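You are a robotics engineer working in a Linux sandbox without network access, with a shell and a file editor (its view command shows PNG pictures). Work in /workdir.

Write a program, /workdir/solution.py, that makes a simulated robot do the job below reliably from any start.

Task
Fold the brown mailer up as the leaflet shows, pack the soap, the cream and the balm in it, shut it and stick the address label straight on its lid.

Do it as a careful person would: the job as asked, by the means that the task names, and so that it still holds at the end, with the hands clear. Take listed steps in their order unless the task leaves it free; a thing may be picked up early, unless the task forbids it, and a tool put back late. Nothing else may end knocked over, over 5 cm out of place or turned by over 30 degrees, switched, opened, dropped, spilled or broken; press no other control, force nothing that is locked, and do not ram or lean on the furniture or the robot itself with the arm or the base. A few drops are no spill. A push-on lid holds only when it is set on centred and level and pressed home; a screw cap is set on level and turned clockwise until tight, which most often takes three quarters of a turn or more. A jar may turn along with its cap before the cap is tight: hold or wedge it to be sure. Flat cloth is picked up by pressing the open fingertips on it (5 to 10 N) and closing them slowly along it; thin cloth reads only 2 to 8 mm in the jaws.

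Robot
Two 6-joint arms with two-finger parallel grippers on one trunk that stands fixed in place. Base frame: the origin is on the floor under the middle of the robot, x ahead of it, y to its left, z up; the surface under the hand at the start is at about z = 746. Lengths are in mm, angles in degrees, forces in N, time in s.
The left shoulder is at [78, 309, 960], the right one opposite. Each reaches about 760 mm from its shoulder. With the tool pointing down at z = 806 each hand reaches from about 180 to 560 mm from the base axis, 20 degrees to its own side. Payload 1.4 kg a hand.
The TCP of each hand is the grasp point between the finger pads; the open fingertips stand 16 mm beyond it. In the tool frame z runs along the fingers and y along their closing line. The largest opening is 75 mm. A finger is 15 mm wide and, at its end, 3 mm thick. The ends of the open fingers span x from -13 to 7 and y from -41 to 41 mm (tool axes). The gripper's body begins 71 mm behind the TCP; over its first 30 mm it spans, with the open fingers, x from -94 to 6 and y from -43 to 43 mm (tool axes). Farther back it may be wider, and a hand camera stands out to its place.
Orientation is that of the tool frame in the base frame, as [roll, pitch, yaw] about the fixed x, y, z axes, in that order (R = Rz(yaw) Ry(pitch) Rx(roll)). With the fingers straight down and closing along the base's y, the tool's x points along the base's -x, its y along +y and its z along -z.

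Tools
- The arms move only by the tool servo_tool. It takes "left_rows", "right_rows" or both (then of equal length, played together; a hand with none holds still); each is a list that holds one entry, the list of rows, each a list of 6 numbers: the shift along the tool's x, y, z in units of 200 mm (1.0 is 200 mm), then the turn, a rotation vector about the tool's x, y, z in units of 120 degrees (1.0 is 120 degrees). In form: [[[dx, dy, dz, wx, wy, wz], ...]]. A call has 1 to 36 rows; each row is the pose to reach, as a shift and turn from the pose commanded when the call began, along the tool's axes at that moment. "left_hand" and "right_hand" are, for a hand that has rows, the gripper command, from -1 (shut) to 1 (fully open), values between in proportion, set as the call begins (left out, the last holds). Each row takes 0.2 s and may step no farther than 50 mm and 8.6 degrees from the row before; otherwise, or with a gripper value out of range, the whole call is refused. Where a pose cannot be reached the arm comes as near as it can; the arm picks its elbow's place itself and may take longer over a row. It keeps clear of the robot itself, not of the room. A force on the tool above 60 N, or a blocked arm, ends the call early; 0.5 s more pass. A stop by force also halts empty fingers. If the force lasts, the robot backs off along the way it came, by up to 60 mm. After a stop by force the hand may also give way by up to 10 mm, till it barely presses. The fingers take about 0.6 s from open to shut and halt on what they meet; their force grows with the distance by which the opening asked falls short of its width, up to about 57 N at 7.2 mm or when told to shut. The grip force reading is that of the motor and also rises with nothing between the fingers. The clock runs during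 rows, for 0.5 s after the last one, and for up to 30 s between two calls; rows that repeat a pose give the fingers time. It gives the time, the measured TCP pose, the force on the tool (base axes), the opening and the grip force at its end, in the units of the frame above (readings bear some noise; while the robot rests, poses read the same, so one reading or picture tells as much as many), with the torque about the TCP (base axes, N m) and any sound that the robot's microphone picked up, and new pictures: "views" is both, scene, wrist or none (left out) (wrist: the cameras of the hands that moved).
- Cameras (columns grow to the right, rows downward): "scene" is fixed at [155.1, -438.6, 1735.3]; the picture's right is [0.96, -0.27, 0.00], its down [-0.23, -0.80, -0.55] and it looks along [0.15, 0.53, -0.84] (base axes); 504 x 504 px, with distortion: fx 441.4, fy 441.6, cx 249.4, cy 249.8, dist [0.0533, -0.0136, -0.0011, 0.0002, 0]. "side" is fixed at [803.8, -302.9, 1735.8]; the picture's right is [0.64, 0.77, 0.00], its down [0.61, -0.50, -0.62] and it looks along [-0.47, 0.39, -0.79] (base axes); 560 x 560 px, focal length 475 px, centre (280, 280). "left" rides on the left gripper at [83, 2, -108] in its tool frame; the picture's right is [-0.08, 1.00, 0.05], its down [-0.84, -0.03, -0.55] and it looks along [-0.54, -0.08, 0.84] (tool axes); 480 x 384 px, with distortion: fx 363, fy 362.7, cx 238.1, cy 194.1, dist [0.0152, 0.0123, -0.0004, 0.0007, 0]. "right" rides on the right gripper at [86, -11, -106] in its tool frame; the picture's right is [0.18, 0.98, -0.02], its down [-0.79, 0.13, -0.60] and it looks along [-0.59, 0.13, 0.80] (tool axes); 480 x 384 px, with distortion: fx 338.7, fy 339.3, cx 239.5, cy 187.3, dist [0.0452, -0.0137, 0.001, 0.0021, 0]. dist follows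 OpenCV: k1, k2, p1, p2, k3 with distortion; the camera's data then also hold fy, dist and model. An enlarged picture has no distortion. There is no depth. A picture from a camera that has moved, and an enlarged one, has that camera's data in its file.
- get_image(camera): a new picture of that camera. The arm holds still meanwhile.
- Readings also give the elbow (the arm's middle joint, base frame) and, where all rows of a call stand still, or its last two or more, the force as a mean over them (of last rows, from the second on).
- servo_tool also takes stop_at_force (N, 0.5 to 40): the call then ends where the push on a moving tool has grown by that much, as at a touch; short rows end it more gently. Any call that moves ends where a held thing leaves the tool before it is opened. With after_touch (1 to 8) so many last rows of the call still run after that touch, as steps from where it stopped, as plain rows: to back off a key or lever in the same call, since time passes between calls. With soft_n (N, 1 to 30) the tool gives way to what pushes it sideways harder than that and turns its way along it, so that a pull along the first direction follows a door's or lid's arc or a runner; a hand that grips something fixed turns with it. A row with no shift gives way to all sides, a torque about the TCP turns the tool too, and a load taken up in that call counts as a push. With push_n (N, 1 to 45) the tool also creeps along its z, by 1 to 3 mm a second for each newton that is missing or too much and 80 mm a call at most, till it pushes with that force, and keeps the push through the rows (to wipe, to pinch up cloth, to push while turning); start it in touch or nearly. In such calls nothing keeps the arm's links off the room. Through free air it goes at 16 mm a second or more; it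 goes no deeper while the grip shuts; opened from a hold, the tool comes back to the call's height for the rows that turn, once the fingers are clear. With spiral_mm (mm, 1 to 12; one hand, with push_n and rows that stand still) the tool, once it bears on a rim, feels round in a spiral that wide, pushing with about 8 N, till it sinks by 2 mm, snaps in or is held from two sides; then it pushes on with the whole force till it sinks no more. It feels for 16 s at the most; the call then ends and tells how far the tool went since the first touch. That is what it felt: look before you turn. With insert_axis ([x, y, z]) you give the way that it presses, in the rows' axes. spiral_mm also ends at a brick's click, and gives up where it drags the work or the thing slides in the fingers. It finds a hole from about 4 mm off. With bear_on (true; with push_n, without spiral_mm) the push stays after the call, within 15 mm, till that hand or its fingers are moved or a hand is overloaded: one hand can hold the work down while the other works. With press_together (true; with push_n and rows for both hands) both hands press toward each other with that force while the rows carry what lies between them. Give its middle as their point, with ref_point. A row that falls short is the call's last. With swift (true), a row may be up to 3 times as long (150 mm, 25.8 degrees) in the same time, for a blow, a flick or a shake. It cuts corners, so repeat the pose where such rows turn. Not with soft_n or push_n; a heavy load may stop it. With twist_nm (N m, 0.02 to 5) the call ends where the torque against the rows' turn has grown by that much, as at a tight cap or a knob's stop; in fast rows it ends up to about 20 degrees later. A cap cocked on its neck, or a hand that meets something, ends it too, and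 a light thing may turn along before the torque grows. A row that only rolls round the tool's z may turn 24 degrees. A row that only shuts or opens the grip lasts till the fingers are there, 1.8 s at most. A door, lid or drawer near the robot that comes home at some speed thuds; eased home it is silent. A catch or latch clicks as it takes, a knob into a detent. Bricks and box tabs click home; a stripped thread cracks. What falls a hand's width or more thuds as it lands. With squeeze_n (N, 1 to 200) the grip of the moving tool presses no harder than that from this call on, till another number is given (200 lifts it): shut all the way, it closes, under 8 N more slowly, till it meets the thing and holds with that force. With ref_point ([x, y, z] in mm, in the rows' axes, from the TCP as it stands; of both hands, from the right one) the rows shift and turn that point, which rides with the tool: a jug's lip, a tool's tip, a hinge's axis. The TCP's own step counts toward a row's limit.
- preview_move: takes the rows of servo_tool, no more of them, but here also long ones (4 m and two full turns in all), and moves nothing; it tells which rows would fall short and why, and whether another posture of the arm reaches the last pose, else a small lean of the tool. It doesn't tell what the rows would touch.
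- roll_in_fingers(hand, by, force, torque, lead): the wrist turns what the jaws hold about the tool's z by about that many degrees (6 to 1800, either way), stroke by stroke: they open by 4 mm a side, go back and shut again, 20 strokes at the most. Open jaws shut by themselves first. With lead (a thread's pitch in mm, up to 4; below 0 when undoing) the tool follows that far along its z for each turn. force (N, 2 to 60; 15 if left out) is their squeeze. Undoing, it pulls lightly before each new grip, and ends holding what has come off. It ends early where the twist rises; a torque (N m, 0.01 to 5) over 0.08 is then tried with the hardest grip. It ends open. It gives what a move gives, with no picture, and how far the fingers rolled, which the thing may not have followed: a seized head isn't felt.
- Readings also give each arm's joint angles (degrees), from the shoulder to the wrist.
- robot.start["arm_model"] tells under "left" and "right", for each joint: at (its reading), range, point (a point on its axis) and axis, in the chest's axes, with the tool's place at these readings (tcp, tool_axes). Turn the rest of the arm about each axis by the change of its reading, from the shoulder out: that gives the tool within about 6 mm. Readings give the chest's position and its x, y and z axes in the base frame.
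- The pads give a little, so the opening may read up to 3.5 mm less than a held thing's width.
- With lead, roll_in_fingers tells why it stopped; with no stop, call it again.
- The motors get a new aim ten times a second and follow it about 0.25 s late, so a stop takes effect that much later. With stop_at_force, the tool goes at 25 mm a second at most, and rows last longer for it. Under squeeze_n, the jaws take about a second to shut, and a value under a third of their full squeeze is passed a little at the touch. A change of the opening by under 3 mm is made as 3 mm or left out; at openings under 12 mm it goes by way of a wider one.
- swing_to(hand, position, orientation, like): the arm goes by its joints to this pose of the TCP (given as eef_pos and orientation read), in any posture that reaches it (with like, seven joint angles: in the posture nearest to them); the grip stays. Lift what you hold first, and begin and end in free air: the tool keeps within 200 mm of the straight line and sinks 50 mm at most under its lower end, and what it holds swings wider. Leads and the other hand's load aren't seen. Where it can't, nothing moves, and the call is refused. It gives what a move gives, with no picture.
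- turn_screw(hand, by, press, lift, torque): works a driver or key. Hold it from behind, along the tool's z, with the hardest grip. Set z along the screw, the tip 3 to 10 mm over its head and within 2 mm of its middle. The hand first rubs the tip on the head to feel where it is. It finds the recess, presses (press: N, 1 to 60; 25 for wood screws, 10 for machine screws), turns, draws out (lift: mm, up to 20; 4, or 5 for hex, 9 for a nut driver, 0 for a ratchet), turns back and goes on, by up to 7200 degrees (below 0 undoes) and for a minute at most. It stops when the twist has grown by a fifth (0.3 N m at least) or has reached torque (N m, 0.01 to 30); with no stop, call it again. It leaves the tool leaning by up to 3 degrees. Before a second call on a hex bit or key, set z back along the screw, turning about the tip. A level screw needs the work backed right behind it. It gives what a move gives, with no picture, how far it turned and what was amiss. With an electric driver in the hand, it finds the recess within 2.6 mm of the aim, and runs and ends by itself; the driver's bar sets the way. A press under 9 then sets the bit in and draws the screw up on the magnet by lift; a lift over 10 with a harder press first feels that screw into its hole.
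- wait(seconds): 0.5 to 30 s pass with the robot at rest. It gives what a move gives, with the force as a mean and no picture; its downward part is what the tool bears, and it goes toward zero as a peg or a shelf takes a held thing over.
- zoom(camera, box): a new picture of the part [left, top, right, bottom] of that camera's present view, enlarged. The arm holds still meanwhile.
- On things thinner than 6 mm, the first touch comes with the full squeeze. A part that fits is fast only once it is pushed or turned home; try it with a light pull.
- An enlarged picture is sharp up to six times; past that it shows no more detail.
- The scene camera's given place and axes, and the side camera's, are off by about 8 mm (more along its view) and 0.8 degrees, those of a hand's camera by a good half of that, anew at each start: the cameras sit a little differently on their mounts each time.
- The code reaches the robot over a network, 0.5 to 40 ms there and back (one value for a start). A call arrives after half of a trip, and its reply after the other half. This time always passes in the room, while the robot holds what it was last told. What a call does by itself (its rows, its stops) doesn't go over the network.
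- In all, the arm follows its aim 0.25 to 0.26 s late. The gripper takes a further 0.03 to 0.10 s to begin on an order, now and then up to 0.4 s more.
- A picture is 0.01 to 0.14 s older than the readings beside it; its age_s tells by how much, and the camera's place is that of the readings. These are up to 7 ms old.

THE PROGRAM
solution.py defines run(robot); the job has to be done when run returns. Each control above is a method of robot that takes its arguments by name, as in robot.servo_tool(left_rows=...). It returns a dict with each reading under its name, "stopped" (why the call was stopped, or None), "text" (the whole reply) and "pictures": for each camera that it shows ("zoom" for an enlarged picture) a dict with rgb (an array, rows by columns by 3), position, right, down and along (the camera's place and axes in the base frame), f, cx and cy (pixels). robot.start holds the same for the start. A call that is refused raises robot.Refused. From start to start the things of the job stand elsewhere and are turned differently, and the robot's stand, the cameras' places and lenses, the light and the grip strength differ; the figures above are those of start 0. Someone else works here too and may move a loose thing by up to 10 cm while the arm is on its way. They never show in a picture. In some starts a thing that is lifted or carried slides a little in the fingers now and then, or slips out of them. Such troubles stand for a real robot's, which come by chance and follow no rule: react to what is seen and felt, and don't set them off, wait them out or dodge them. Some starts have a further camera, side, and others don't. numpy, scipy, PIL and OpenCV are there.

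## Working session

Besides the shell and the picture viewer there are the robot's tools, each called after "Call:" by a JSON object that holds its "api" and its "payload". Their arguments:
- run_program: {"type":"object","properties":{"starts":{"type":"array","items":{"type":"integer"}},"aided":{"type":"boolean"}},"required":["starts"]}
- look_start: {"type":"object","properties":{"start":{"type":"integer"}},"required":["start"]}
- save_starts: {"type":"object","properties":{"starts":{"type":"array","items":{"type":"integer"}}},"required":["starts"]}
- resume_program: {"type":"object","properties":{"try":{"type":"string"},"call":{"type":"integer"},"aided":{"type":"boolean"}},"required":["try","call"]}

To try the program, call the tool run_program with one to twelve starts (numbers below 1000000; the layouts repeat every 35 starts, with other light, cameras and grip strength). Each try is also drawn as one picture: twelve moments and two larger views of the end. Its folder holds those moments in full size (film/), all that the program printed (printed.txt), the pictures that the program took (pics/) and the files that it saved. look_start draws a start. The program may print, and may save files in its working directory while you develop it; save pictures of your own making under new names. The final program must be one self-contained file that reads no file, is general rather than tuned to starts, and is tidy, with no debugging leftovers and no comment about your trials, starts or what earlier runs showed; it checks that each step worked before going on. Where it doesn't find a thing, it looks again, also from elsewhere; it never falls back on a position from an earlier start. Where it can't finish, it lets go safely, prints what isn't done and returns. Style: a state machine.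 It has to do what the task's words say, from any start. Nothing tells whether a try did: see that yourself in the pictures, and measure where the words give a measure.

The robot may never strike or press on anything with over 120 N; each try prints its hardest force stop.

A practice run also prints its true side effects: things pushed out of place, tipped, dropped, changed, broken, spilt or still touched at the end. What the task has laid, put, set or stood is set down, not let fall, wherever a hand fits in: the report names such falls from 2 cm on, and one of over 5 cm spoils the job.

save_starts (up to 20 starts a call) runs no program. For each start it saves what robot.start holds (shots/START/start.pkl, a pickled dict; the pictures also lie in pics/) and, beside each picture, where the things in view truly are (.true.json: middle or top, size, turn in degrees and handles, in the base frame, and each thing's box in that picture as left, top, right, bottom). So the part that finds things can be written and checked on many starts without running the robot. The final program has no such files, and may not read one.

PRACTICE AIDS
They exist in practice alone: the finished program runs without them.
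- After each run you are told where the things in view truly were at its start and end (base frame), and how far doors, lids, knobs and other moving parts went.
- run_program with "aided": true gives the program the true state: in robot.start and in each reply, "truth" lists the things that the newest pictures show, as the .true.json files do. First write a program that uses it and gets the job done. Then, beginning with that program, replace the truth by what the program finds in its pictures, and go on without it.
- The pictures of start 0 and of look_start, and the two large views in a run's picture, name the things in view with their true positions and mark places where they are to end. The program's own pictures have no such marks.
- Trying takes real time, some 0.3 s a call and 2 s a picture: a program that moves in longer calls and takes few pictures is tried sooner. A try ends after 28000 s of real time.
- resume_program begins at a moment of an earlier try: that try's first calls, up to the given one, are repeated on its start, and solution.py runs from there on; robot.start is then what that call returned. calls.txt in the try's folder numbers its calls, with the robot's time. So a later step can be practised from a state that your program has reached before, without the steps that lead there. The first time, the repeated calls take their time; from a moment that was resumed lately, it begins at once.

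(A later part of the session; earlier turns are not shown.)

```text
truly, at the start (base frame, mm): brown mailer middle [380.0, -148.0, 744.0], turned -97.0 degrees; soap middle [348.0, 273.0, 757.0], turned -18.0 degrees; brown mailer inside top [384.0, -149.0, 745.0], turned -97.0 degrees; cream middle [348.0, 353.0, 757.0], turned -179.0 degrees; balm middle [349.0, 443.0, 757.0], turned 119.0 degrees; address label middle [342.0, -487.0, 817.0], turned -81.0 degrees; brown mailer front wall middle [293.0, -137.0, 744.0], turned to 0.0 degrees (shut 90.0, open 0.0); brown mailer left front ear middle [310.0, -18.0, 744.0], turned to -0.0 degrees (shut 90.0, open 0.0); brown mailer left outer wall middle [397.0, -19.0, 744.0], turned to -0.0 degrees (shut 90.0, open 0.0); brown mailer left wall top middle [401.0, 15.0, 744.0], turned to 0.0 degrees (shut 90.0, open 0.0); brown mailer right front ear middle [279.0, -256.0, 744.0], turned to -0.0 degrees (shut 90.0, open 0.0); brown mailer back wall middle [468.0, -159.0, 744.0], turned to -0.0 degrees (shut 90.0, open 0.0); brown mailer right outer wall middle [364.0, -277.0, 744.0], turned to -0.0 degrees (shut 90.0, open 0.0); brown mailer left back ear middle [481.0, -40.0, 744.0], turned to 0.0 degrees (shut 90.0, open 0.0); brown mailer left inner wall middle [405.0, 49.0, 744.0], turned to 0.0 degrees (shut 90.0, open 0.0); brown mailer right wall top middle [360.0, -312.0, 744.0], turned to 0.0 degrees (shut 90.0, open 0.0)
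truly, at the end (base frame, mm): brown mailer middle [408.0, 12.0, 744.0], turned -67.0 degrees; soap middle [398.0, 7.0, 772.0], turned -68.0 degrees; cream middle [426.0, 19.0, 754.0], turned 115.0 degrees; balm middle [387.0, 5.0, 754.0], turned 114.0 degrees; address label middle [408.0, 10.0, 807.0], turned -67.0 degrees; label feeder middle [368.0, -482.0, 780.0], turned -81.0 degrees; order board middle [355.0, 380.0, 745.0], turned 172.0 degrees; teal t-shirt middle [322.0, -681.0, 779.0], its own corners (two of the hem, then the upper outer ends) [[317.0, -761.0, 744.0], [310.0, -687.0, 744.0], [417.0, -636.0, 743.0], [237.0, -731.0, 743.0]], the middle of its top edge [338.0, -598.0, 747.0], 19% lying open; right drawer of the table middle [356.0, -386.0, 647.0], slid to 53.8 (shut 0.0, open 310.0); brown mailer left wall top middle [370.0, 100.0, 807.0], turned to 81.3 degrees (shut 90.0, open 0.0); brown mailer left outer wall middle [369.0, 103.0, 776.0], turned to 89.6 degrees (shut 90.0, open 0.0); brown mailer left back ear middle [399.0, 112.0, 774.0], turned to 89.5 degrees (shut 90.0, open 0.0); brown mailer left inner wall middle [372.0, 96.0, 777.0], turned to 98.0 degrees (shut 90.0, open 0.0); brown mailer left front ear middle [341.0, 87.0, 774.0], turned to 89.5 degrees (shut 90.0, open 0.0); brown mailer left lid wing middle [376.0, 90.0, 781.0], turned to 95.8 degrees (shut 90.0, open 0.0); washcloth middle [532.0, -652.0, 764.0], its own corners [[519.0, -699.0, 745.0], [594.0, -614.0, 745.0], [498.0, -630.0, 782.0], [436.0, -717.0, 745.0]], 28% lying open
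truly, parts that move: brown mailer front wall turns from 90 (shut) to 0 (open) degrees: 0 at the start, 0 to 151.3 on the way, 89.4 at the end; brown mailer left front ear turns from 90 (shut) to 0 (open) degrees: -0 at the start, -40.3 to 165.4 on the way, 89.5 at the end; brown mailer left outer wall turns from 90 (shut) to 0 (open) degrees: -0 at the start, -0 to 90.6 on the way, 89.6 at the end; brown mailer left wall top turns from 90 (shut) to 0 (open) degrees: 0 at the start, 0 to 98.8 on the way, 81.3 at the end; brown mailer right front ear turns from 90 (shut) to 0 (open) degrees: -0 at the start, -40.3 to 165 on the way, 89.5 at the end; brown mailer back wall turns from 90 (shut) to 0 (open) degrees: -0 at the start, -0.3 to 152.7 on the way, 90.9 at the end; brown mailer right outer wall turns from 90 (shut) to 0 (open) degrees: -0 at the start, -1 to 90.6 on the way, 89.6 at the end; brown mailer left back ear turns from 90 (shut) to 0 (open) degrees: 0 at the start, -46.3 to 159.3 on the way, 89.5 at the end
The mailer is packed, shut and labelled.

start 283: the program ran to its end; ended at 1023 s after 544 calls; force stops 0; side effects: none; picture: runs/121_start283/film.png
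truly, at the start (base frame, mm): brown mailer middle [370.0, 119.0, 749.0], turned -74.0 degrees; soap middle [392.0, 554.0, 762.0], turned -123.0 degrees; brown mailer inside top [374.0, 120.0, 750.0], turned -74.0 degrees; cream middle [493.0, 547.0, 762.0], turned 41.0 degrees; balm middle [569.0, 532.0, 762.0], turned -106.0 degrees; address label middle [410.0, -227.0, 823.0], turned -120.0 degrees; brown mailer right front ear middle [319.0, -21.0, 749.0], turned to -0.0 degrees (shut 90.0, open 0.0); brown mailer front wall middle [285.0, 95.0, 749.0], turned to 0.0 degrees (shut 90.0, open 0.0); brown mailer left inner wall middle [315.0, 310.0, 749.0], turned to 0.0 degrees (shut 90.0, open 0.0); brown mailer right outer wall middle [405.0, -6.0, 749.0], turned to -0.0 degrees (shut 90.0, open 0.0); brown mailer left wall top middle [325.0, 277.0, 749.0], turned to 0.0 degrees (shut 90.0, open 0.0); brown mailer right wall top middle [415.0, -40.0, 749.0], turned to 0.0 degrees (shut 90.0, open 0.0); brown mailer left outer wall middle [334.0, 244.0, 749.0], turned to -0.0 degrees (shut 90.0, open 0.0); brown mailer right inner wall middle [424.0, -73.0, 749.0], turned to 0.0 degrees (shut 90.0, open 0.0); brown mailer left back ear middle [420.0, 258.0, 749.0], turned to 0.0 degrees (shut 90.0, open 0.0); brown mailer left front ear middle [254.0, 210.0, 749.0], turned to -0.0 degrees (shut 90.0, open 0.0)
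truly, at the end (base frame, mm): brown mailer middle [441.0, 54.0, 749.0], turned -88.0 degrees; soap middle [435.0, 52.0, 777.0], turned 92.0 degrees; brown mailer inside top [445.0, 54.0, 750.0], turned -88.0 degrees; cream middle [452.0, 55.0, 759.0], turned -90.0 degrees; balm middle [419.0, 49.0, 760.0], turned 91.0 degrees; address label middle [410.0, -227.0, 823.0], turned -120.0 degrees; teal t-shirt middle [400.0, -487.0, 784.0], its own corners (two of the hem, then the upper outer ends) [[401.0, -566.0, 749.0], [388.0, -493.0, 749.0], [491.0, -435.0, 749.0], [319.0, -543.0, 749.0]], the middle of its top edge [410.0, -403.0, 752.0], 19% lying open; label feeder middle [432.0, -240.0, 785.0], turned -120.0 degrees; order board middle [497.0, 535.0, 750.0], turned 73.0 degrees; brown mailer left wall top middle [438.0, 149.0, 813.0], turned to 80.3 degrees (shut 90.0, open 0.0); brown mailer left lid wing middle [462.0, 142.0, 863.0], turned to 87.5 degrees (shut 90.0, open 0.0); brown mailer left front ear middle [406.0, 147.0, 779.0], turned to 89.6 degrees (shut 90.0, open 0.0); left drawer of the table middle [449.0, 411.0, 653.0], slid to 0.0 (shut 0.0, open 310.0); brown mailer left outer wall middle [437.0, 152.0, 781.0], turned to 89.6 degrees (shut 90.0, open 0.0); brown mailer left inner wall middle [438.0, 145.0, 782.0], turned to 99.0 degrees (shut 90.0, open 0.0); brown mailer left back ear middle [469.0, 150.0, 779.0], turned to 89.5 degrees (shut 90.0, open 0.0)
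truly, parts that move: brown mailer right front ear turns from 90 (shut) to 0 (open) degrees: -0 at the start, -24.5 to 162.5 on the way, 89.5 at the end; brown mailer front wall turns from 90 (shut) to 0 (open) degrees: 0 at the start, 0 to 147.8 on the way, 89.6 at the end; brown mailer left inner wall turns from 90 (shut) to 0 (open) degrees: 0 at the start, 0 to 109.1 on the way, 99 at the end; brown mailer right outer wall turns from 90 (shut) to 0 (open) degrees: -0 at the start, -0.8 to 90.6 on the way, 89.6 at the end; brown mailer left wall top turns from 90 (shut) to 0 (open) degrees: 0 at the start, 0 to 90.1 on the way, 80.3 at the end; brown mailer right wall top turns from 90 (shut) to 0 (open) degrees: 0 at the start, -0.1 to 101.3 on the way, 85.5 at the end; brown mailer left outer wall turns from 90 (shut) to 0 (open) degrees: -0 at the start, -0.2 to 90.6 on the way, 89.6 at the end; brown mailer right inner wall turns from 90 (shut) to 0 (open) degrees: 0 at the start, -0.1 to 109.9 on the way, 93.8 at the end
pick cream: the cream has been moved
lid: the left hand has no room for its move
lid: the left hand has no room for its move
lid: the left hand has no room for its move
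lid: the left hand has no room for its move
lid: the left hand has no room for its move
lid: the left hand has no room for its move
Not done: the step 'lid' and all that follows it

start 284: the program ran to its end; ended at 1098 s after 563 calls; force stops 0; side effects: none; picture: runs/121_start284/film.png
truly, at the start (base frame, mm): brown mailer middle [452.0, 7.0, 757.0], turned -65.0 degrees; soap middle [457.0, 474.0, 770.0], turned -50.0 degrees; brown mailer inside top [455.0, 9.0, 759.0], turned -65.0 degrees; cream middle [523.0, 418.0, 771.0], turned 68.0 degrees; balm middle [593.0, 383.0, 771.0], turned -37.0 degrees; address label middle [390.0, -364.0, 831.0], turned -80.0 degrees; label feeder middle [415.0, -360.0, 793.0], turned -80.0 degrees; teal t-shirt middle [290.0, -569.0, 793.0], its own corners (two of the hem, then the upper outer ends) [[280.0, -648.0, 757.0], [278.0, -574.0, 757.0], [388.0, -531.0, 757.0], [202.0, -613.0, 757.0]], the middle of its top edge [312.0, -487.0, 761.0], 19% lying open; washcloth middle [502.0, -554.0, 777.0], its own corners [[486.0, -600.0, 759.0], [566.0, -521.0, 759.0], [470.0, -530.0, 795.0], [401.0, -613.0, 758.0]], 28% lying open; brown mailer right front ear middle [424.0, -138.0, 757.0], turned to -0.0 degrees (shut 90.0, open 0.0); order board middle [529.0, 434.0, 759.0], turned 61.0 degrees; brown mailer right inner wall middle [536.0, -173.0, 757.0], turned to 0.0 degrees (shut 90.0, open 0.0); brown mailer right wall top middle [522.0, -142.0, 757.0], turned to 0.0 degrees (shut 90.0, open 0.0); brown mailer left inner wall middle [367.0, 187.0, 757.0], turned to 0.0 degrees (shut 90.0, open 0.0); brown mailer right outer wall middle [507.0, -111.0, 757.0], turned to -0.0 degrees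 (shut 90.0, open 0.0); brown mailer front wall middle [372.0, -30.0, 757.0], turned to 0.0 degrees (shut 90.0, open 0.0)
truly, at the end (base frame, mm): brown mailer middle [403.0, 13.0, 757.0], turned -90.0 degrees; soap middle [399.0, 14.0, 786.0], turned -90.0 degrees; brown mailer inside top [407.0, 13.0, 759.0], turned -90.0 degrees; cream middle [418.0, 13.0, 768.0], turned -91.0 degrees; balm middle [382.0, 14.0, 768.0], turned -90.0 degrees; address label middle [405.0, 12.0, 820.0], turned -90.0 degrees; teal t-shirt middle [290.0, -569.0, 793.0], its own corners (two of the hem, then the upper outer ends) [[280.0, -648.0, 757.0], [278.0, -574.0, 757.0], [388.0, -531.0, 757.0], [202.0, -613.0, 757.0]], the middle of its top edge [312.0, -487.0, 761.0], 19% lying open; label feeder middle [415.0, -360.0, 793.0], turned -80.0 degrees; washcloth middle [502.0, -554.0, 777.0], its own corners [[486.0, -600.0, 759.0], [566.0, -521.0, 759.0], [470.0, -530.0, 795.0], [401.0, -613.0, 758.0]], 28% lying open; order board middle [529.0, 434.0, 759.0], turned 61.0 degrees; brown mailer left wall top middle [404.0, 108.0, 820.0], turned to 86.3 degrees (shut 90.0, open 0.0); brown mailer left front ear middle [372.0, 108.0, 788.0], turned to 89.5 degrees (shut 90.0, open 0.0); brown mailer left outer wall middle [404.0, 111.0, 789.0], turned to 89.6 degrees (shut 90.0, open 0.0); left drawer of the table middle [466.0, 313.0, 661.0], slid to 0.0 (shut 0.0, open 310.0); brown mailer left inner wall middle [404.0, 104.0, 790.0], turned to 93.1 degrees (shut 90.0, open 0.0); brown mailer left lid wing middle [405.0, 97.0, 795.0], turned to 95.9 degrees (shut 90.0, open 0.0)
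truly, parts that move: brown mailer right front ear turns from 90 (shut) to 0 (open) degrees: -0 at the start, -28.2 to 165.7 on the way, 89.5 at the end; brown mailer right inner wall turns from 90 (shut) to 0 (open) degrees: 0 at the start, -0.1 to 110.2 on the way, 88.2 at the end; brown mailer right wall top turns from 90 (shut) to 0 (open) degrees: 0 at the start, 0 to 98.8 on the way, 91.1 at the end; brown mailer left inner wall turns from 90 (shut) to 0 (open) degrees: 0 at the start, 0 to 110.8 on the way, 93.1 at the end; brown mailer right outer wall turns from 90 (shut) to 0 (open) degrees: -0 at the start, -0.2 to 90.6 on the way, 89.6 at the end; brown mailer front wall turns from 90 (shut) to 0 (open) degrees: 0 at the start, 0 to 148.7 on the way, 89.3 at the end; brown mailer left wall top turns from 90 (shut) to 0 (open) degrees: 0 at the start, 0 to 98.8 on the way, 86.3 at the end; left drawer of the table slides from 0 (shut) to 310 (open) mm: 0 at the start, 0 to 0 on the way, 0 at the end
The mailer is packed, shut and labelled.

start 285: the program ran to its end; ended at 1287 s after 723 calls; force stops 0; side effects: order label is still touched; picture: runs/121_start285/film.png
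truly, at the start (base frame, mm): brown mailer middle [454.0, -28.0, 748.0], turned -118.0 degrees; soap middle [484.0, 465.0, 762.0], turned -137.0 degrees; brown mailer inside top [457.0, -30.0, 749.0], turned -118.0 degrees; cream middle [535.0, 386.0, 762.0], turned 77.0 degrees; balm middle [593.0, 345.0, 762.0], turned -102.0 degrees; address label middle [472.0, -374.0, 822.0], turned -99.0 degrees; label feeder middle [497.0, -378.0, 784.0], turned -99.0 degrees; brown mailer left front ear middle [433.0, 119.0, 748.0], turned to -0.0 degrees (shut 90.0, open 0.0); brown mailer right inner wall middle [361.0, -204.0, 748.0], turned to 0.0 degrees (shut 90.0, open 0.0); brown mailer front wall middle [376.0, 13.0, 748.0], turned to 0.0 degrees (shut 90.0, open 0.0); teal t-shirt middle [414.0, -637.0, 783.0], its own corners (two of the hem, then the upper outer ends) [[420.0, -716.0, 748.0], [403.0, -644.0, 748.0], [502.0, -580.0, 748.0], [336.0, -698.0, 748.0]], the middle of its top edge [419.0, -553.0, 751.0], 19% lying open; brown mailer right wall top middle [377.0, -174.0, 748.0], turned to 0.0 degrees (shut 90.0, open 0.0); brown mailer left outer wall middle [514.0, 87.0, 748.0], turned to -0.0 degrees (shut 90.0, open 0.0); brown mailer left wall top middle [531.0, 118.0, 748.0], turned to 0.0 degrees (shut 90.0, open 0.0); brown mailer right outer wall middle [393.0, -143.0, 748.0], turned to -0.0 degrees (shut 90.0, open 0.0); brown mailer left inner wall middle [547.0, 148.0, 748.0], turned to 0.0 degrees (shut 90.0, open 0.0)
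truly, at the end (base frame, mm): brown mailer middle [411.0, 11.0, 748.0], turned -91.0 degrees; soap middle [405.0, 14.0, 778.0], turned 89.0 degrees; brown mailer inside top [415.0, 11.0, 749.0], turned -91.0 degrees; cream middle [428.0, 13.0, 758.0], turned -91.0 degrees; balm middle [389.0, 14.0, 759.0], turned 88.0 degrees; address label middle [266.0, -440.0, 915.0], turned 142.0 degrees; label feeder middle [497.0, -378.0, 784.0], turned -99.0 degrees; teal t-shirt middle [414.0, -637.0, 783.0], its own corners (two of the hem, then the upper outer ends) [[420.0, -716.0, 748.0], [403.0, -644.0, 748.0], [502.0, -580.0, 748.0], [336.0, -698.0, 748.0]], the middle of its top edge [419.0, -553.0, 751.0], 19% lying open; order board middle [549.0, 399.0, 750.0], turned 30.0 degrees; left drawer of the table middle [361.0, 258.0, 652.0], slid to 50.0 (shut 0.0, open 310.0); brown mailer left wall top middle [412.0, 106.0, 811.0], turned to 84.3 degrees (shut 90.0, open 0.0); right drawer of the table middle [464.0, -335.0, 652.0], slid to 0.0 (shut 0.0, open 310.0); brown mailer left front ear middle [380.0, 106.0, 778.0], turned to 89.5 degrees (shut 90.0, open 0.0); brown mailer left outer wall middle [412.0, 109.0, 780.0], turned to 89.6 degrees (shut 90.0, open 0.0); brown mailer right wall top middle [410.0, -84.0, 811.0], turned to 85.1 degrees (shut 90.0, open 0.0); brown mailer left inner wall middle [412.0, 102.0, 781.0], turned to 95.0 degrees (shut 90.0, open 0.0)
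truly, parts that move: brown mailer left front ear turns from 90 (shut) to 0 (open) degrees: -0 at the start, -28 to 164.1 on the way, 89.5 at the end; brown mailer right inner wall turns from 90 (shut) to 0 (open) degrees: 0 at the start, -0.4 to 112.2 on the way, 94.3 at the end; brown mailer front wall turns from 90 (shut) to 0 (open) degrees: 0 at the start, -0.1 to 148.5 on the way, 89.4 at the end; brown mailer right wall top turns from 90 (shut) to 0 (open) degrees: 0 at the start, 0 to 99 on the way, 85.1 at the end; brown mailer left outer wall turns from 90 (shut) to 0 (open) degrees: -0 at the start, -0 to 90.6 on the way, 89.6 at the end; brown mailer left wall top turns from 90 (shut) to 0 (open) degrees: 0 at the start, 0 to 98.4 on the way, 84.3 at the end; brown mailer right outer wall turns from 90 (shut) to 0 (open) degrees: -0 at the start, -0 to 90.6 on the way, 89.6 at the end; brown mailer left inner wall turns from 90 (shut) to 0 (open) degrees: 0 at the start, 0 to 112.4 on the way, 95 at the end
stick: the label is neither seen nor felt in the fingers
peel: the label cannot be found
peel: the label cannot be found
peel: the label cannot be found
peel: the label cannot be found
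peel: the label cannot be found
Not done: the step 'peel' and all that follows it
```

```bash
cd /workdir
cat src/k_lid.py
```

```text
from j_pack import *  # DEV


# ---------------------------------------------------------------- the lid

SPRING = 0.64
# The opening of the fingers that keep the tuck curled on its way into the box.
GAP = 45
# Angles of the tuck as it is curled, with the fingers' opening; then of the tuck and the lid as they swing.
CURL = ((52, 62), (64, 62), (77, 62), (88, 58), (97, 52), (104, GAP), (106, GAP))
SWING = ((104, -8), (104, 0), (104, 8), (104, 16), (105, 24), (107, 32), (109, 40), (111, 48), (112, 55), (112, 62), (111, 68))


class Closer(Packer):

    def on_wing(self, hand, lean, angle, along=66, out=26):
        s = SIGN[hand]
        rim = self.rim(hand + " wing", (LID_AT + along, s * (WING_AT + out)), 0, self.shape({hand + " wing": angle}))
        return fork(rim, s, THICK, 90, -s * lean)

    def take_wing(self, hand, pose, away):
        self.go(hand, backed(pose, away), 32, [pose])
        self.rig.grip(hand, 0)
        st(self, "wing gripped", hand)  # TRACE
        if not 1 < self.arms[hand].opening < 5:
            raise Failure("the wing is not in the fingers")

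    def free_wing(self, hand, away):
        self.rig.grip(hand, 26, 2)
        self.rig.line(hand, [backed(self.arms[hand].goal, away)])
        st(self, "wing free", hand)  # TRACE

    def turn_wing(self, hand):
        """Grip the wing and turn it, so that its crease gives and the lid's does not."""
        wing = hand + " wing"
        now = self.angles[wing]
        lean, end = self.choose(
            hand, [(abs(b - 45) / 100 + (150 - e) / 50, (b, e)) for b in range(35, 61, 5) for e in range(90, 151, 5)],
            [(lambda b, e, k=k: self.on_wing(hand, b, now + k * (e - now)), self.angles, 30 if k < 1 else THICK)
             for k in (0, 0.6, 1)], skip=[wing])
        rest = SPRING * (end - 11)
        self.take_wing(hand, self.on_wing(hand, lean, now), 50)
        self.rig.line(hand, [self.on_wing(hand, lean, a) for a in np.linspace(now, end, 22)])
        st(self, "wing turned", hand)  # TRACE
        self.rig.call("wait", seconds=3)
        self.rig.line(hand, [self.on_wing(hand, lean, a) for a in np.linspace(end, rest, 10)])
        self.free_wing(hand, 50)
        self.angles[wing] = rest - 6

    def pinch_wing(self, hand, end=162):
        """One finger pushes the wing on round and pinches it toward the other, which backs the lid."""
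        s, opening, inward = SIGN[hand], 38, 30
        crease = self.rim("lid", (LID_AT + 58, s * WING_AT), s * 90)

        def at(lean, out, opening=opening):
            return fork(crease, s, opening, 90, s * lean, out, -2 * (opening > 30))

        lean, = self.choose(hand, [(abs(b - 28) / 60, (b,)) for b in range(12, 37, 4)],
                            [(lambda b, k=k: at(b, k), self.angles, opening) for k in (45, -inward)], skip=[hand + " wing"])
        self.go(hand, at(lean, 50), opening, [at(lean, 18)])
        steps = (0, -15, -inward)
        self.guide(hand, [at(lean, k) for k in steps], [2.2 * crease[:3, :3] @ unit(vec(0, -opening, k)) for k in steps])
        narrow = inward * math.tan(math.radians(180 - end)) + THICK
        self.shove(hand, [at(lean, -inward, narrow)] * 3, [-3 * crease[:3, 1]] * 3, 40, narrow)
        st(self, "wing pinched", hand)  # TRACE
        self.rig.call("wait", seconds=4)
        self.shove(hand, [at(lean, -inward), at(lean, 30)], [np.zeros(3)] * 2, 70, opening)
        st(self, "wing free", hand)  # TRACE
        self.angles[hand + " wing"] = 88

    def break_tuck(self, hand):
        """Grip the tuck and turn it square, so that its crease gives and the lid's does not."""
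        s = SIGN[hand]

        def at(lean, v, angle):
            rim = self.rim("tuck", (TUCK_AT + 30, s * v), 0, self.shape({"tuck": angle, "lid": min(self.angles["lid"], 22 - 0.4 * angle)}))
            return fork(rim, s, THICK, 90, -s * lean)

        now = self.angles["tuck"]
        *pick, end = self.choose(
            hand, [(abs(b - 50) / 200 + (100 - e) / 40, (b, v, e))
                   for b in range(20, 76, 5) for v in (15, 35, 55) for e in range(70, 101, 5)],
            [(lambda b, v, e, k=k: at(b, v, now + k * (e - now)), self.angles, 26 if k < 1 else THICK) for k in (0, 0.6, 1)],
            skip=["tuck"])
        rest = SPRING * (end - 11)
        self.go(hand, backed(at(*pick, now), 60), 30, [at(*pick, now)])
        self.rig.grip(hand, 0)
        st(self, "tuck gripped", hand)  # TRACE
        if not 1 < self.arms[hand].opening < 5:
            raise Failure("the tuck is not in the fingers")
        self.rig.line(hand, [at(*pick, a) for a in np.linspace(now, end, 14)], 50)
        st(self, "tuck turned", hand)  # TRACE
        self.rig.call("wait", seconds=3)
        self.rig.line(hand, [at(*pick, a) for a in np.linspace(end, rest, 7)], 50)
        self.rig.grip(hand, 26, 2)
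        self.rig.line(hand, [backed(at(*pick, rest), 60)])
        st(self, "tuck free", hand)  # TRACE
        self.angles["tuck"] = rest

    def tucked_in(self):
        return self.angles["lid"] > 66 and self.angles["tuck"] > 70

    def below_tuck(self, hand, lean, angle, away=0.0):
        return backed(self.on_wing(hand, lean, angle, 44, 37), away)

    def hold_lid(self, hand):
        """Grip the folded wing below the tuck's way, and turn it well in so that it will clear the side wall."""
        wing = hand + " wing"
        now = self.angles[wing]
        stages = [(lambda b, k=k: self.below_tuck(hand, b, now, k), self.shape({"tuck": 114}), 26) for k in (0, 34)]
        lean, = self.choose(hand, [(b / 200, (b,)) for b in range(72, 87, 2)], stages, skip=[wing])
        self.take_wing(hand, self.below_tuck(hand, lean, now), 34)
        self.angles[wing] = max(now, 96)
        self.rig.line(hand, [self.below_tuck(hand, lean, self.angles[wing])])

    def brace(self, hand):
        """Set a fingertip against the foot of the back wall, as a stop for the light box. Gives its way out."""
        self.park(hand)
        clear, touch = self.plan(hand, [self.behind("back", (DEPTH + up, SIGN[hand] * v), {}, off)
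                                        for up, v, off in ((28, 30, 12), (9, 0, 0))])
        self.go(hand, clear, 0, [touch], 40)
        return clear

    def plant(self, hand, shift):
        """Move the fingertip that stops the box, and press it on the table so that it no longer gives way."""
        pose = self.arms[hand].goal
        low = Stop(apply(pose, TIP) * vec(1, 1, 0) + shift, EZ, self.angles).poses(pose[None, :3, :3])[0]
        self.shove(hand, [shifted(pose, shift), low, low, low], [-force * EZ for force in (0, 2, 8, 15)], 25)
        self.holds[hand] = "face"
        st(self, "planted", hand)  # TRACE

    def raise_lid(self, hand):
        """Push a lid that hangs half shut back from within."""
        stops = []
        for i, angle in enumerate(np.linspace(self.angles["lid"], -34, 7)):
            shape = self.shape({"lid": angle})
            point, normal = self.face("tuck", (TUCK_AT + 22, SIGN[hand] * 64, THICK + 8 * (i == 0)), shape)
            stops.append(Stop(point, normal, shape, ["tuck"] if i else ()))
        outside = Stop(stops[0].point + 50 * SIGN[hand] * self.place[:3, 1], stops[0].normal, self.angles)
        clear, *poses = self.plan(hand, [outside] + stops)
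        self.go(hand, clear, 0, poses[:1])
        self.shove(hand, poses[1:], [-0.35 * i * self.panel("lid", s.angles)[:3, 2] for i, s in enumerate(stops[1:], 1)], 35)
        st(self, "lid raised", hand)  # TRACE
        self.rig.call("wait", seconds=5)
        self.rig.line(hand, poses[1:-1][::-1] + [shifted(poses[1], (clear - poses[0])[:3, 3])], 60)
        self.angles["lid"] = -8

    def corner(self, lid):
        return self.rim("lid", (TUCK_AT, 0), 0, self.shape({"lid": lid}))

    def astride(self, hand, lean, tuck, lid, opening, off=0.0):
        """Tool pose with one fingertip on the lid and the other on the tuck."""
        tilt = np.clip(92 + lid, 90, 112)
        along = min(47, (opening * math.sin(math.radians(tilt)) - 2) / math.sin(math.radians(tuck)))
        tip = polar(along, tuck) + polar(MID + off, tuck - 90) + (0, MID) + polar(opening, -tilt)
        tip += polar(6.2 * math.sin(math.radians(lean)), 90 - tilt)
        return fork(self.corner(lid), SIGN[hand], opening, tilt, -SIGN[hand] * lean, *tip)

    def on_lid(self, hand, lean, lid, tilt, opening):
        """Tool pose with one fingertip on the lid near its front edge."""
        up, out = polar(6.2 * math.sin(math.radians(lean)), tilt)
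        return fork(self.corner(lid), SIGN[hand], opening, tilt, -SIGN[hand] * lean, out - 29, up)

    def shut_lid(self, hand):
        """Two fingertips take the corner between lid and tuck, which curls the tuck in, and swing it into the box.

        The other hand holds the lid back until the tuck is curled, and then stops the box from sliding away.
        The tuck is bent no more than it must be: its spring against the front wall keeps the lid down.
        """
        mate, arm = other(hand), self.arms[hand]
        bent, ajar, tucked = self.angles["tuck"], self.angles["lid"], self.tucked_in()
        # What is added to the push and to the pose, in the axes of the lid.
        extra, offset = np.zeros(3), np.zeros(3)

        def swing(pose, tuck, lid, on_tuck, opening):
            self.angles.update(tuck=tuck, lid=lid)
            axes = self.panel("lid")[:3, :3]
            crease = np.interp(lid, (0, 24, 40, 55, 70), (90, 330, 320, 220, 150))
            on_face = (crease - on_tuck * (44 + 108 * math.cos(math.radians(tuck)))) / 80 * (lid > ajar)
            pose, push = shifted(pose, axes @ offset), on_tuck * self.panel("tuck")[:3, 2] + axes @ (on_face * EZ + extra)
            self.shove(hand, [pose] * 2, [push] * 2, 40, opening)
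            lag = (apply(pose, TIP) - arm.tip) @ axes
            note(f"swing {tuck:.0f} {lid:.0f} extra {extra} lag {lag} nudge {offset[0]:.1f} w {arm.opening}", tr())  # TRACE
            if np.linalg.norm(lag) > 26 and lid < 60:
                raise Failure("the lid does not go with the fingers")
            extra[:] = np.clip(extra * (1, 1, 0.8) + 0.1 * lag, -3, 3)

        def curl(tuck, lid, opening=GAP):
            swing(self.astride(hand, lean, tuck, lid, opening), tuck, lid, min(0.05 * tuck - 1, 3.9), opening)

        def check_curl(tuck, lid):
            """Go deeper or less deep over the corner until the tuck is seen to have about this angle."""
            for _ in range(4):
                seen = self.glance(hand, {"tuck": tuck, "lid": lid})
                miss = 0 if seen is None or seen.margins["tuck"] < 5 else seen.angles["tuck"] - tuck
                if -3 < miss < 6 or miss < -18:
                    break
                offset[0] += np.clip(0.8 * miss, -6, 6)
                curl(tuck, lid)
            if miss < -7:
                raise Failure("the tuck has not curled")

        first, last = (bent, ajar, CURL[0][1], 14), (*SWING[-1], GAP)
        lean, = self.choose(hand, [(b / 150, (b,)) for b in range(0, 56, 5)],
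                            [(lambda b, k=k: self.astride(hand, b, *k), self.shape({"tuck": k[0], "lid": k[1]}), k[2])
                             for k in (last if tucked else first, last)], False, ["tuck", "lid", "front"])
        if tucked:
            clear = self.brace(mate)
            self.go(hand, shifted(self.on_lid(hand, lean, ajar, 144, GAP), 15 * EZ), GAP)
        else:
            self.hold_lid(mate)
            self.go(hand, self.astride(hand, lean, *first), first[2])
            self.holds[hand] = "corner"
            for tuck, opening in CURL:
                curl(max(tuck, bent + 4), ajar, opening)
            self.free_wing(mate, 34)
            self.place = (self.glance(hand, {"tuck": 102, "lid": ajar + 4}) or self).place
            clear = self.brace(mate)
            for tuck, lid in (step for step in SWING if step[1] > ajar + 4):
                curl(tuck, lid)
                if lid == 32:
                    before, self.place = self.place, (self.glance(hand, {"tuck": tuck, "lid": lid - 4}) or self).place
                    self.plant(mate, gap(before, self.place)[0] * before[:3, 0])
                elif lid == 48:
                    check_curl(tuck, lid)
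        for lid, tilt, on_tuck, opening in ((70, 127, 2.5, GAP), (73, 144, 0, GAP), (79, 160, 0, GAP), (86, 168, 0, 62)):
            extra *= 0.4
            if lid > ajar:
                swing(self.on_lid(hand, lean, lid, tilt, opening), 100, lid, on_tuck, opening)
        for lid, force in ((91, 6), (93, 12)):
            self.shove(hand, [self.on_lid(hand, lean, lid, 172, 66)] * 2, [-force * EZ] * 2, 40, 66)
            st(self, "pressed", hand); note(self.rig.heard, tr("lid", "tuck flap"))  # TRACE
        self.angles.update({"lid": 90, "tuck": 90, "left wing": 91, "right wing": 91})
        self.holds.pop(hand, None)
        self.release(mate)
        self.rig.line(mate, [clear])
        self.rig.call("wait", seconds=15)
        self.lift_off(hand, 70)
        st(self, "off", hand); note(tr("lid", "tuck flap"))  # TRACE
```

```bash
cd /workdir && cat src/m_label.py; cat tools/picmap.py tools/ps.py; for n in 277 280 283 285; do ls runs/121_start$n | tr '\n' ' '; ls runs/121_start$n/pics/*.png | wc -l; done; head -3 runs/121_start280/calls.txt | cut -c1-200
```

```text
from k_lid import *  # DEV


# ---------------------------------------------------------------- the label

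DROOP = 14.0


def label_opening(tilt):
    """The opening at which one fingertip passes well under the label and the other well over it."""
    return max(28.0, 20.6 / math.sin(math.radians(tilt)))


class Labeller(Closer):

    def at_feeder(self, way, lean, tilt, opening, out, up):
        """Tool pose with the lower fingertip so far beyond and above the label's free end."""
        return fork(self.label.place @ placed(-self.label.half[0], 0, 90), way, opening, tilt, lean, out, up)

    def at_lid(self, way, lean, tilt, out, up, opening=0.0, place=None):
        """Tool pose with the lower fingertip so far before and above the place of the label's far end."""
        place = self.place if place is None else place
        return fork(place @ placed(self.label.half[0], 0, 90, HEIGHT + 2), way, opening, tilt, lean, out, up)

    def plan_label(self):
        """A grip that is within reach at the feeder and over the lid, and the turn of the box that it takes."""
        grips = [(w, b) for w in (1, -1) for b in range(-50, 51, 10)]
        tilts, turns = np.arange(25, 71, 5), (0, 15, 30, 45)

        def best_tilt(*stages):
            strain = np.max([[self.strain("right", [at(*g, t) for g in grips], self.angles, label_opening(t), PANELS, False)
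                              for t in tilts] for at in stages], 0).T
            cost = strain ** 2 + 5 * (strain > 0.9) + 50 * (strain > 1.3) + np.abs(tilts - 60) / 40 + np.maximum(40 - tilts, 0) / 2.5
            return cost.min(1), tilts[cost.argmin(1)]

        take, take_tilts = best_tilt(*(lambda *g, k=k: self.at_feeder(*g, label_opening(g[2]), *k) for k in ((12, -8), (-45, 90))))
        lays = [best_tilt(*(lambda *g, k=k: self.at_lid(*g, *k, 0, self.place @ placed(0, 0, turn))
                            for k in ((75, 90), (97, 18), (124, 20)))) for turn in turns]
        cost = np.array([take + lay + 2.5 * (turn > 0) + turn / 100 for (lay, _), turn in zip(lays, turns)])
        i, j = np.unravel_index(cost.argmin(), cost.shape)
        note("label plan", grips[j], take_tilts[j], lays[i][1][j], turns[i], cost.min())  # TRACE
        if cost.min() > 50:
            raise Failure("the label is out of the right hand's reach")
        return grips[j], take_tilts[j], lays[i][1][j], turns[i]

    def take_label(self, grip, tilt, lay_tilt):
        """Lift the free end on the lower finger, pinch it and peel the label off."""
        hand, opening = "right", label_opening(tilt)
        low = abs(grip[1]) / 25 - opening * math.sin(math.radians(tilt)) / 2
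        # The free end does not give way to a push from above, so the fingertips go down clear of it.
        above, *under = (self.at_feeder(*grip, tilt, opening, *k) for k in ((13, 22), (13, low), (12, low), (-8, low), (-9, 3)))
        tip = vec(-9, 3) + polar(opening / 2, 180 - tilt)
        peeled = [self.at_feeder(*grip, tilt, 0, *(tip + k)) for k in ((-29, 71), (-35, 110))]
        length = 2 * self.label.half[0] + tip[0] + 0.2 * tip[1]
        self.go(hand, above, opening, under[:2], 40)
        # From its first touch on, the label may cling to the finger.
        self.burdens[hand] = Burden([peeled[-1], self.at_feeder(*grip, tilt, 0, *tip)], (grip, lay_tilt, length))
        self.rig.line(hand, under[2:], 40)
        self.rig.grip(hand, 0, 4)
        st(self, "label pinched", hand)  # TRACE
        del self.obstacles["label"]
        self.rig.line(hand, peeled, 40)

    def slip_of_label(self, sheet):
        """The move of the right hand, in its own axes, that brings the label it holds to the place sheet."""
        pose, normal = self.arms["right"].pose, sheet[:3, 2]
        spots = [(corners(Block(sheet, LABEL)), normal + way, 280) for way in (0.5 * EY + EZ, EY + 2 * EZ)]
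        for view in self.views("left", spots):
            label = fit_label(view, self.arms["left"].tint, sheet, [sheet, sheet @ placed(14, 0, 0)])
            off = label and inv(sheet) @ label.place
            note("held label", label and (off[:3, 3], heading_of(off)))  # TRACE
            if label and np.linalg.norm(off[:3, 3]) < 50:
                askew = abs(off[1, 3]) > 6 or abs(heading_of(off)) > 2.5
                slip = placed(off[0, 3], askew * off[1, 3], askew * heading_of(off))
                return inv(pose) @ sheet @ inv(sheet @ slip) @ pose
        if self.arms["right"].opening < 0.05:
            del self.burdens["right"]
            raise Failure("the label is neither seen nor felt in the fingers")
        return np.eye(4)

    def on_top(self, u, v):
        return self.behind("lid", (LID_AT + DEPTH - u, v), {})

    def stick_label(self):
        """Set the far end on the lid's back edge and lower the rest; the left hand pins it while the right one lets go."""
        arm = self.arms["right"]
        grip, tilt, length = self.burdens["right"].grip
        slope = 90 - tilt + DROOP * math.cos(math.radians(100 - tilt))
        touch = polar(length, slope) + (1, 0)
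        above = self.at_lid(*grip, tilt, *(touch + (0, 40)))
        sheet = self.place @ frame(rot(EY, slope), (LABEL[0], 0, HEIGHT + 42)) @ frame(p=-LABEL * EX)
        self.park("left")
        arm.load = [(*p, 14) for p in apply(inv(above) @ sheet, [(u, v, 0) for u in (-52, 0, 52) for v in (-32, 0, 32)])]
        self.go("right", above)
        arm.load = []
        st(self, "over lid", "right"); note(lab())  # TRACE
        slip = self.slip_of_label(sheet)

        def at(out, up, opening=0.0):
            return self.at_lid(*grip, tilt, out, up, opening) @ slip

        self.park("left")
        self.rig.line("right", [at(*(touch + (0, up))) for up in (40, 8, -6)], 25)
        st(self, "touched", "right"); note(lab())  # TRACE
        self.rig.line("right", [at(length - 9, 34), at(length - 3, 18)], 30)
        st(self, "laid", "right"); note(lab())  # TRACE
        del self.burdens["right"]
        pin, = self.plan("left", [self.on_top(44, 14)], lambda t: 2 * t[:, 2, 2] + t[:, 0, 0] / 2)
        self.go("left", shifted(pin, 20 * EZ), 0, [pin], 40)
        self.rig.press("left", -7 * EZ)
        self.rig.play({"right": [at(length - 3, 17, opening) for opening in (8, 20, 20)]}, {"right": 20})
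        self.rig.line("right", [at(length + out, 14, 20) for out in (10, 28)], 25)
        st(self, "released", "right"); note(lab())  # TRACE
        self.lift_off("left")
        for hand in HANDS:
            self.park(hand)

    def rub_label(self):
        """Press the label on with both left fingertips, from one end to the other."""
        opening = 46
        self.park("right")
        turns = np.array([leaning(h, t, s) for h in range(0, 181, 30) for t in range(0, 36, 7) for s in (0, 160, 180, 200)])
        poses = self.plan("left", [self.on_top(u, 0) for u in np.linspace(48, -48, 8)], opening=opening, turns=turns)
        self.go("left", shifted(poses[0], 25 * EZ), opening)
        for pose in poses:
            heights, forces = (15, 15, 6, 0, 0, 0, 0, 8, 15, 15), (0, 0, 0, 2, 8, 8, 0, 0, 0, 0)
            self.shove("left", [shifted(pose, h * EZ) for h in heights], [-f * EZ for f in forces], 80)
        self.park("left")

    def label_on_lid(self):
        """How far the label lies from the lid's middle, or None if it does not show there."""
        top = self.place @ frame(p=(0, 0, HEIGHT + 2))
        for view in self.views("right", self.around(Block(top, LABEL), 260)):
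            label = fit_label(view, self.arms["right"].tint, top, [top])
            if label:
                off = gap(top, label.place)
                note("label seen", off, lab())  # TRACE
                if np.hypot(*off[:2]) < WIDTH:
                    return np.r_[off[:5], wrap(off[5], 180)]
        return None
"""picmap.py RUN a b: call numbers, times and picture files"""
import sys,glob,os
d='/workdir/runs/'+sys.argv[1]; pics=sorted((os.path.basename(p)[:-4] for p in glob.glob(d+'/pics/*.png')),key=lambda s:int(s.split('_')[0])); L=[l.split() for l in open(d+'/calls.txt')]
n=sum(l[3] in('get_image','zoom') for l in L); pics=pics[len(pics)-n:]; out=[]; t=0
for l in L:
    p=pics.pop(0) if l[3] in('get_image','zoom') else l[3][0]+'%.1f'%(float(l[1])-t); t=float(l[1])
    if int(sys.argv[2])<=int(l[0])<=int(sys.argv[3]): out.append(l[0]+':'+p)
print(' '.join(out))
"""ps.py RUN cols size n1 n2 ... -> view/a.png"""
import sys,glob,cv2,numpy as np
run,cols,size=sys.argv[1],int(sys.argv[2]),int(sys.argv[3]); ims=[]
for n in sys.argv[4:]:
    f=glob.glob(f'/workdir/runs/{run}/pics/{int(n):03d}_*.png')[0]; im=cv2.imread(f); k=size/max(im.shape[:2]); im=cv2.resize(im,None,fx=k,fy=k,interpolation=cv2.INTER_AREA)
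    im=(255*(im/255.)**0.65).astype(np.uint8)
    c=np.zeros((size,size,3),np.uint8); c[:im.shape[0],:im.shape[1]]=im[:size,:size]; cv2.putText(c,str(n),(4,18),0,0.6,(0,255,255),2); ims.append(c)
while len(ims)%cols: ims.append(0*ims[0])
cv2.imwrite('/workdir/view/a.png',np.vstack([np.hstack(ims[i:i+cols]) for i in range(0,len(ims),cols)]))
calls.txt film film.png pics printed.txt solution.py 288
calls.txt film film.png pics printed.txt solution.py 246
calls.txt film film.png pics printed.txt solution.py 159
calls.txt film film.png pics printed.txt solution.py 237
1 2.0 s servo_tool
2 3.4 s servo_tool
3 6.5 s servo_tool
```

View /workdir/runs/121_start277/film.png

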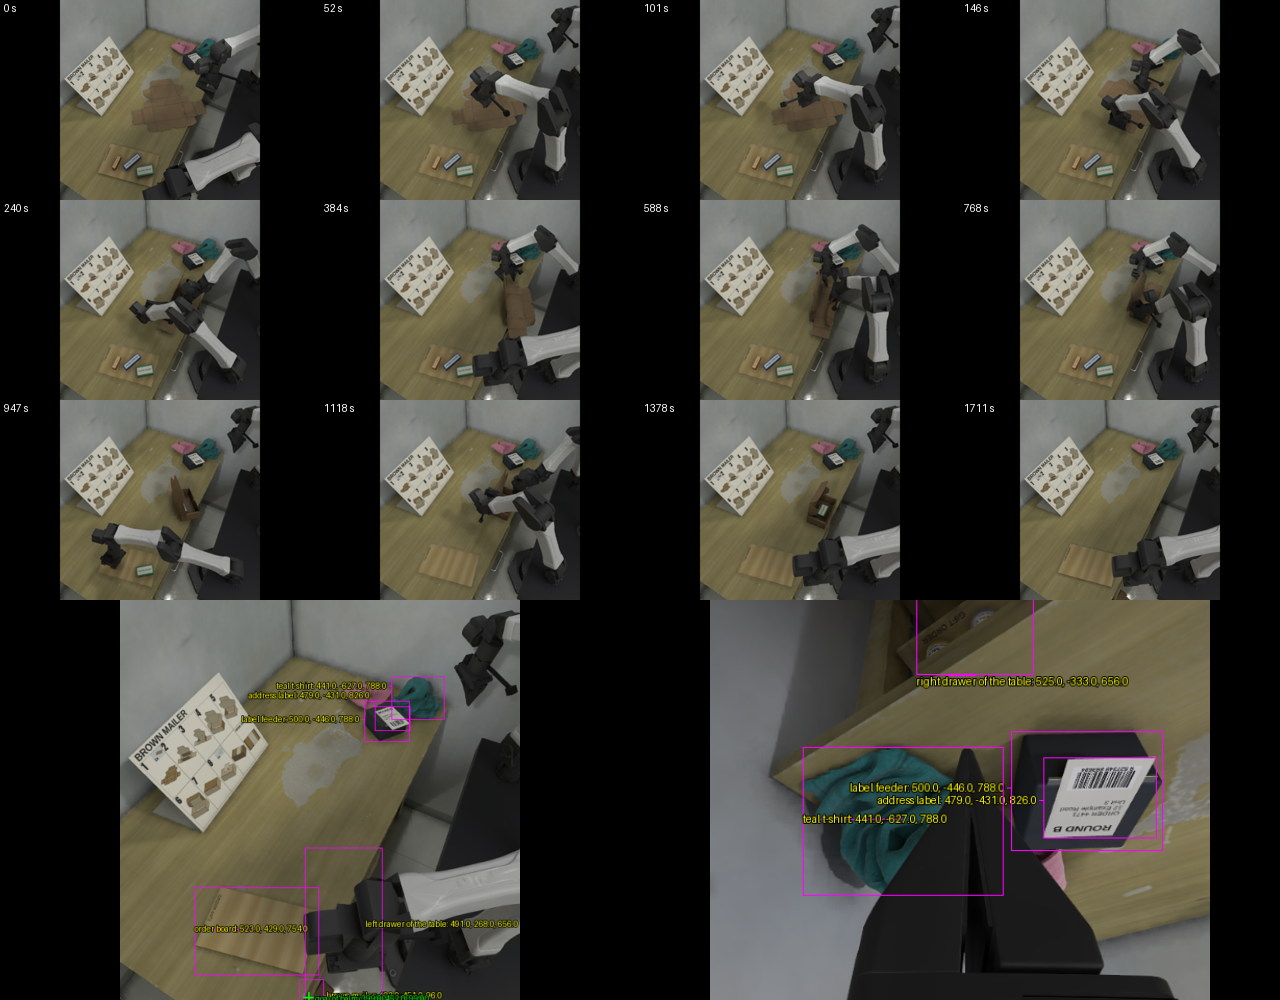

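```bash
cd /workdir; awk '$2>1290 && $2<1300' runs/121_start277/calls.txt | head -1; echo 277; python3 tools/picmap.py 121_start277 690 790; echo 280; python3 tools/picmap.py 121_start280 535 610; echo 285; python3 tools/picmap.py 121_start285 515 585; echo 283; python3 tools/picmap.py 121_start283 470 520; ls runs/121_start277/film
```

```text
677 1291.1 s servo_tool
277
690:750_zoom 691:s7.6 692:752_left 693:753_zoom 694:754_zoom 695:s5.9 696:s5.3 697:s1.5 698:s1.3 699:s1.4 700:s1.1 701:s1.1 702:s1.1 703:s0.7 704:s1.4 705:s1.3 706:s3.7 707:s1.1 708:s1.4 709:s4.5 710:s2.8 711:771_left 712:772_zoom 713:773_zoom 714:s9.2 715:s1.5 716:s1.2 717:s1.5 718:s1.3 719:s0.9 720:s0.8 721:s1.2 722:s0.9 723:s1.3 724:s4.1 725:s1.1 726:s2.8 727:788_right 728:789_zoom 729:790_zoom 730:s4.3 731:s5.2 732:s1.3 733:s0.7 734:s5.2 735:s1.3 736:s1.1 737:s1.1 738:s1.1 739:s1.0 740:s0.9 741:s0.9 742:s1.1 743:s0.9 744:805_right 745:806_zoom 746:807_zoom 747:s5.8 748:s7.1 749:s1.1 750:s1.1 751:s1.1 752:s1.1 753:814_right 754:815_zoom 755:816_zoom 756:s2.1 757:s1.1 758:s1.1 759:820_right 760:821_zoom 761:822_zoom 762:s1.8 763:s1.1 764:s1.1 765:s1.1 766:s1.4 767:s1.1 768:s1.1 769:s1.2 770:s0.9 771:s0.9 772:s1.1 773:s0.9 774:w15.5 775:s0.9 776:s1.7 777:s3.9 778:s3.4 779:841_right 780:842_zoom 781:843_zoom 782:s1.6 783:s2.6 784:846_zoom 785:847_zoom 786:s8.6 787:849_right 788:850_zoom 789:851_zoom 790:s1.7
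280
535:s0.9 536:s1.8 537:s5.2 538:s4.0 539:596_right 540:597_zoom 541:598_zoom 542:s5.1 543:601_right 544:s3.6 545:s1.6 546:s1.5 547:s3.7 548:s2.6 549:607_left 550:608_zoom 551:609_zoom 552:s3.0 553:s2.1 554:s5.9 555:613_left 556:s1.3 557:615_left 558:s5.5 559:s2.7 560:s2.6 561:s3.4 562:s0.8 563:s0.7 564:s1.4 565:s3.2 566:s1.2 567:s1.3 568:s4.0 569:s2.6 570:630_left 571:631_zoom 572:632_zoom 573:s2.8 574:s0.7 575:635_zoom 576:636_zoom 577:s5.1 578:638_left 579:639_zoom 580:640_zoom 581:s5.0 582:642_right 583:s2.0 584:644_right 585:s1.4 586:646_right 587:s1.8 588:648_right 589:s2.4 590:650_right 591:s2.6 592:652_right 593:s1.6 594:654_right 595:s2.0 596:656_right 597:s6.2 598:658_right 599:s1.6 600:660_right 601:s1.8 602:662_right 603:s1.8 604:664_right 605:s2.3 606:666_right 607:s2.4 608:668_right 609:s1.8 610:670_right
285
515:s1.1 516:s1.4 517:s1.1 518:s1.1 519:s1.1 520:s0.9 521:s0.9 522:s1.0 523:s0.9 524:w15.5 525:s0.9 526:s1.7 527:s3.8 528:s4.0 529:584_right 530:585_zoom 531:586_zoom 532:s5.1 533:588_right 534:s4.1 535:s1.6 536:s1.5 537:s3.5 538:s2.8 539:594_left 540:595_zoom 541:596_zoom 542:s3.4 543:s2.6 544:s4.6 545:600_left 546:s1.2 547:602_left 548:s1.4 549:s4.2 550:s1.3 551:s4.3 552:s2.7 553:608_left 554:609_zoom 555:610_zoom 556:s4.8 557:613_right 558:s2.0 559:615_right 560:s1.4 561:617_right 562:s1.8 563:619_right 564:s5.8 565:621_right 566:s1.8 567:623_right 568:s1.4 569:625_right 570:s1.8 571:627_right 572:s1.3 573:629_right 574:s1.6 575:631_right 576:s1.8 577:633_right 578:s1.8 579:635_right 580:s2.0 581:637_right 582:s1.9 583:639_right 584:s1.7 585:641_right
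283
470:w4.5 471:s1.7 472:s4.6 473:s1.5 474:526_right 475:527_zoom 476:528_zoom 477:s7.7 478:s1.3 479:s3.3 480:w3.5 481:s1.9 482:s1.1 483:s1.4 484:s0.7 485:s1.1 486:s1.1 487:s8.7 488:s2.7 489:s1.1 490:s2.0 491:544_right 492:545_zoom 493:546_zoom 494:s5.8 495:s1.4 496:s0.9 497:s1.3 498:s0.9 499:s2.6 500:553_left 501:554_zoom 502:555_zoom 503:s3.3 504:s2.1 505:s1.4 506:s0.9 507:s3.0 508:561_right 509:562_zoom 510:563_zoom 511:s4.7 512:s1.4 513:s0.9 514:s1.3 515:s0.9 516:s2.6 517:571_left 518:572_zoom 519:573_zoom 520:s3.4
00_0s.png
01_52s.png
02_101s.png
03_146s.png
04_240s.png
05_384s.png
06_588s.png
07_768s.png
08_947s.png
09_1118s.png
10_1378s.png
11_1711s.png
```

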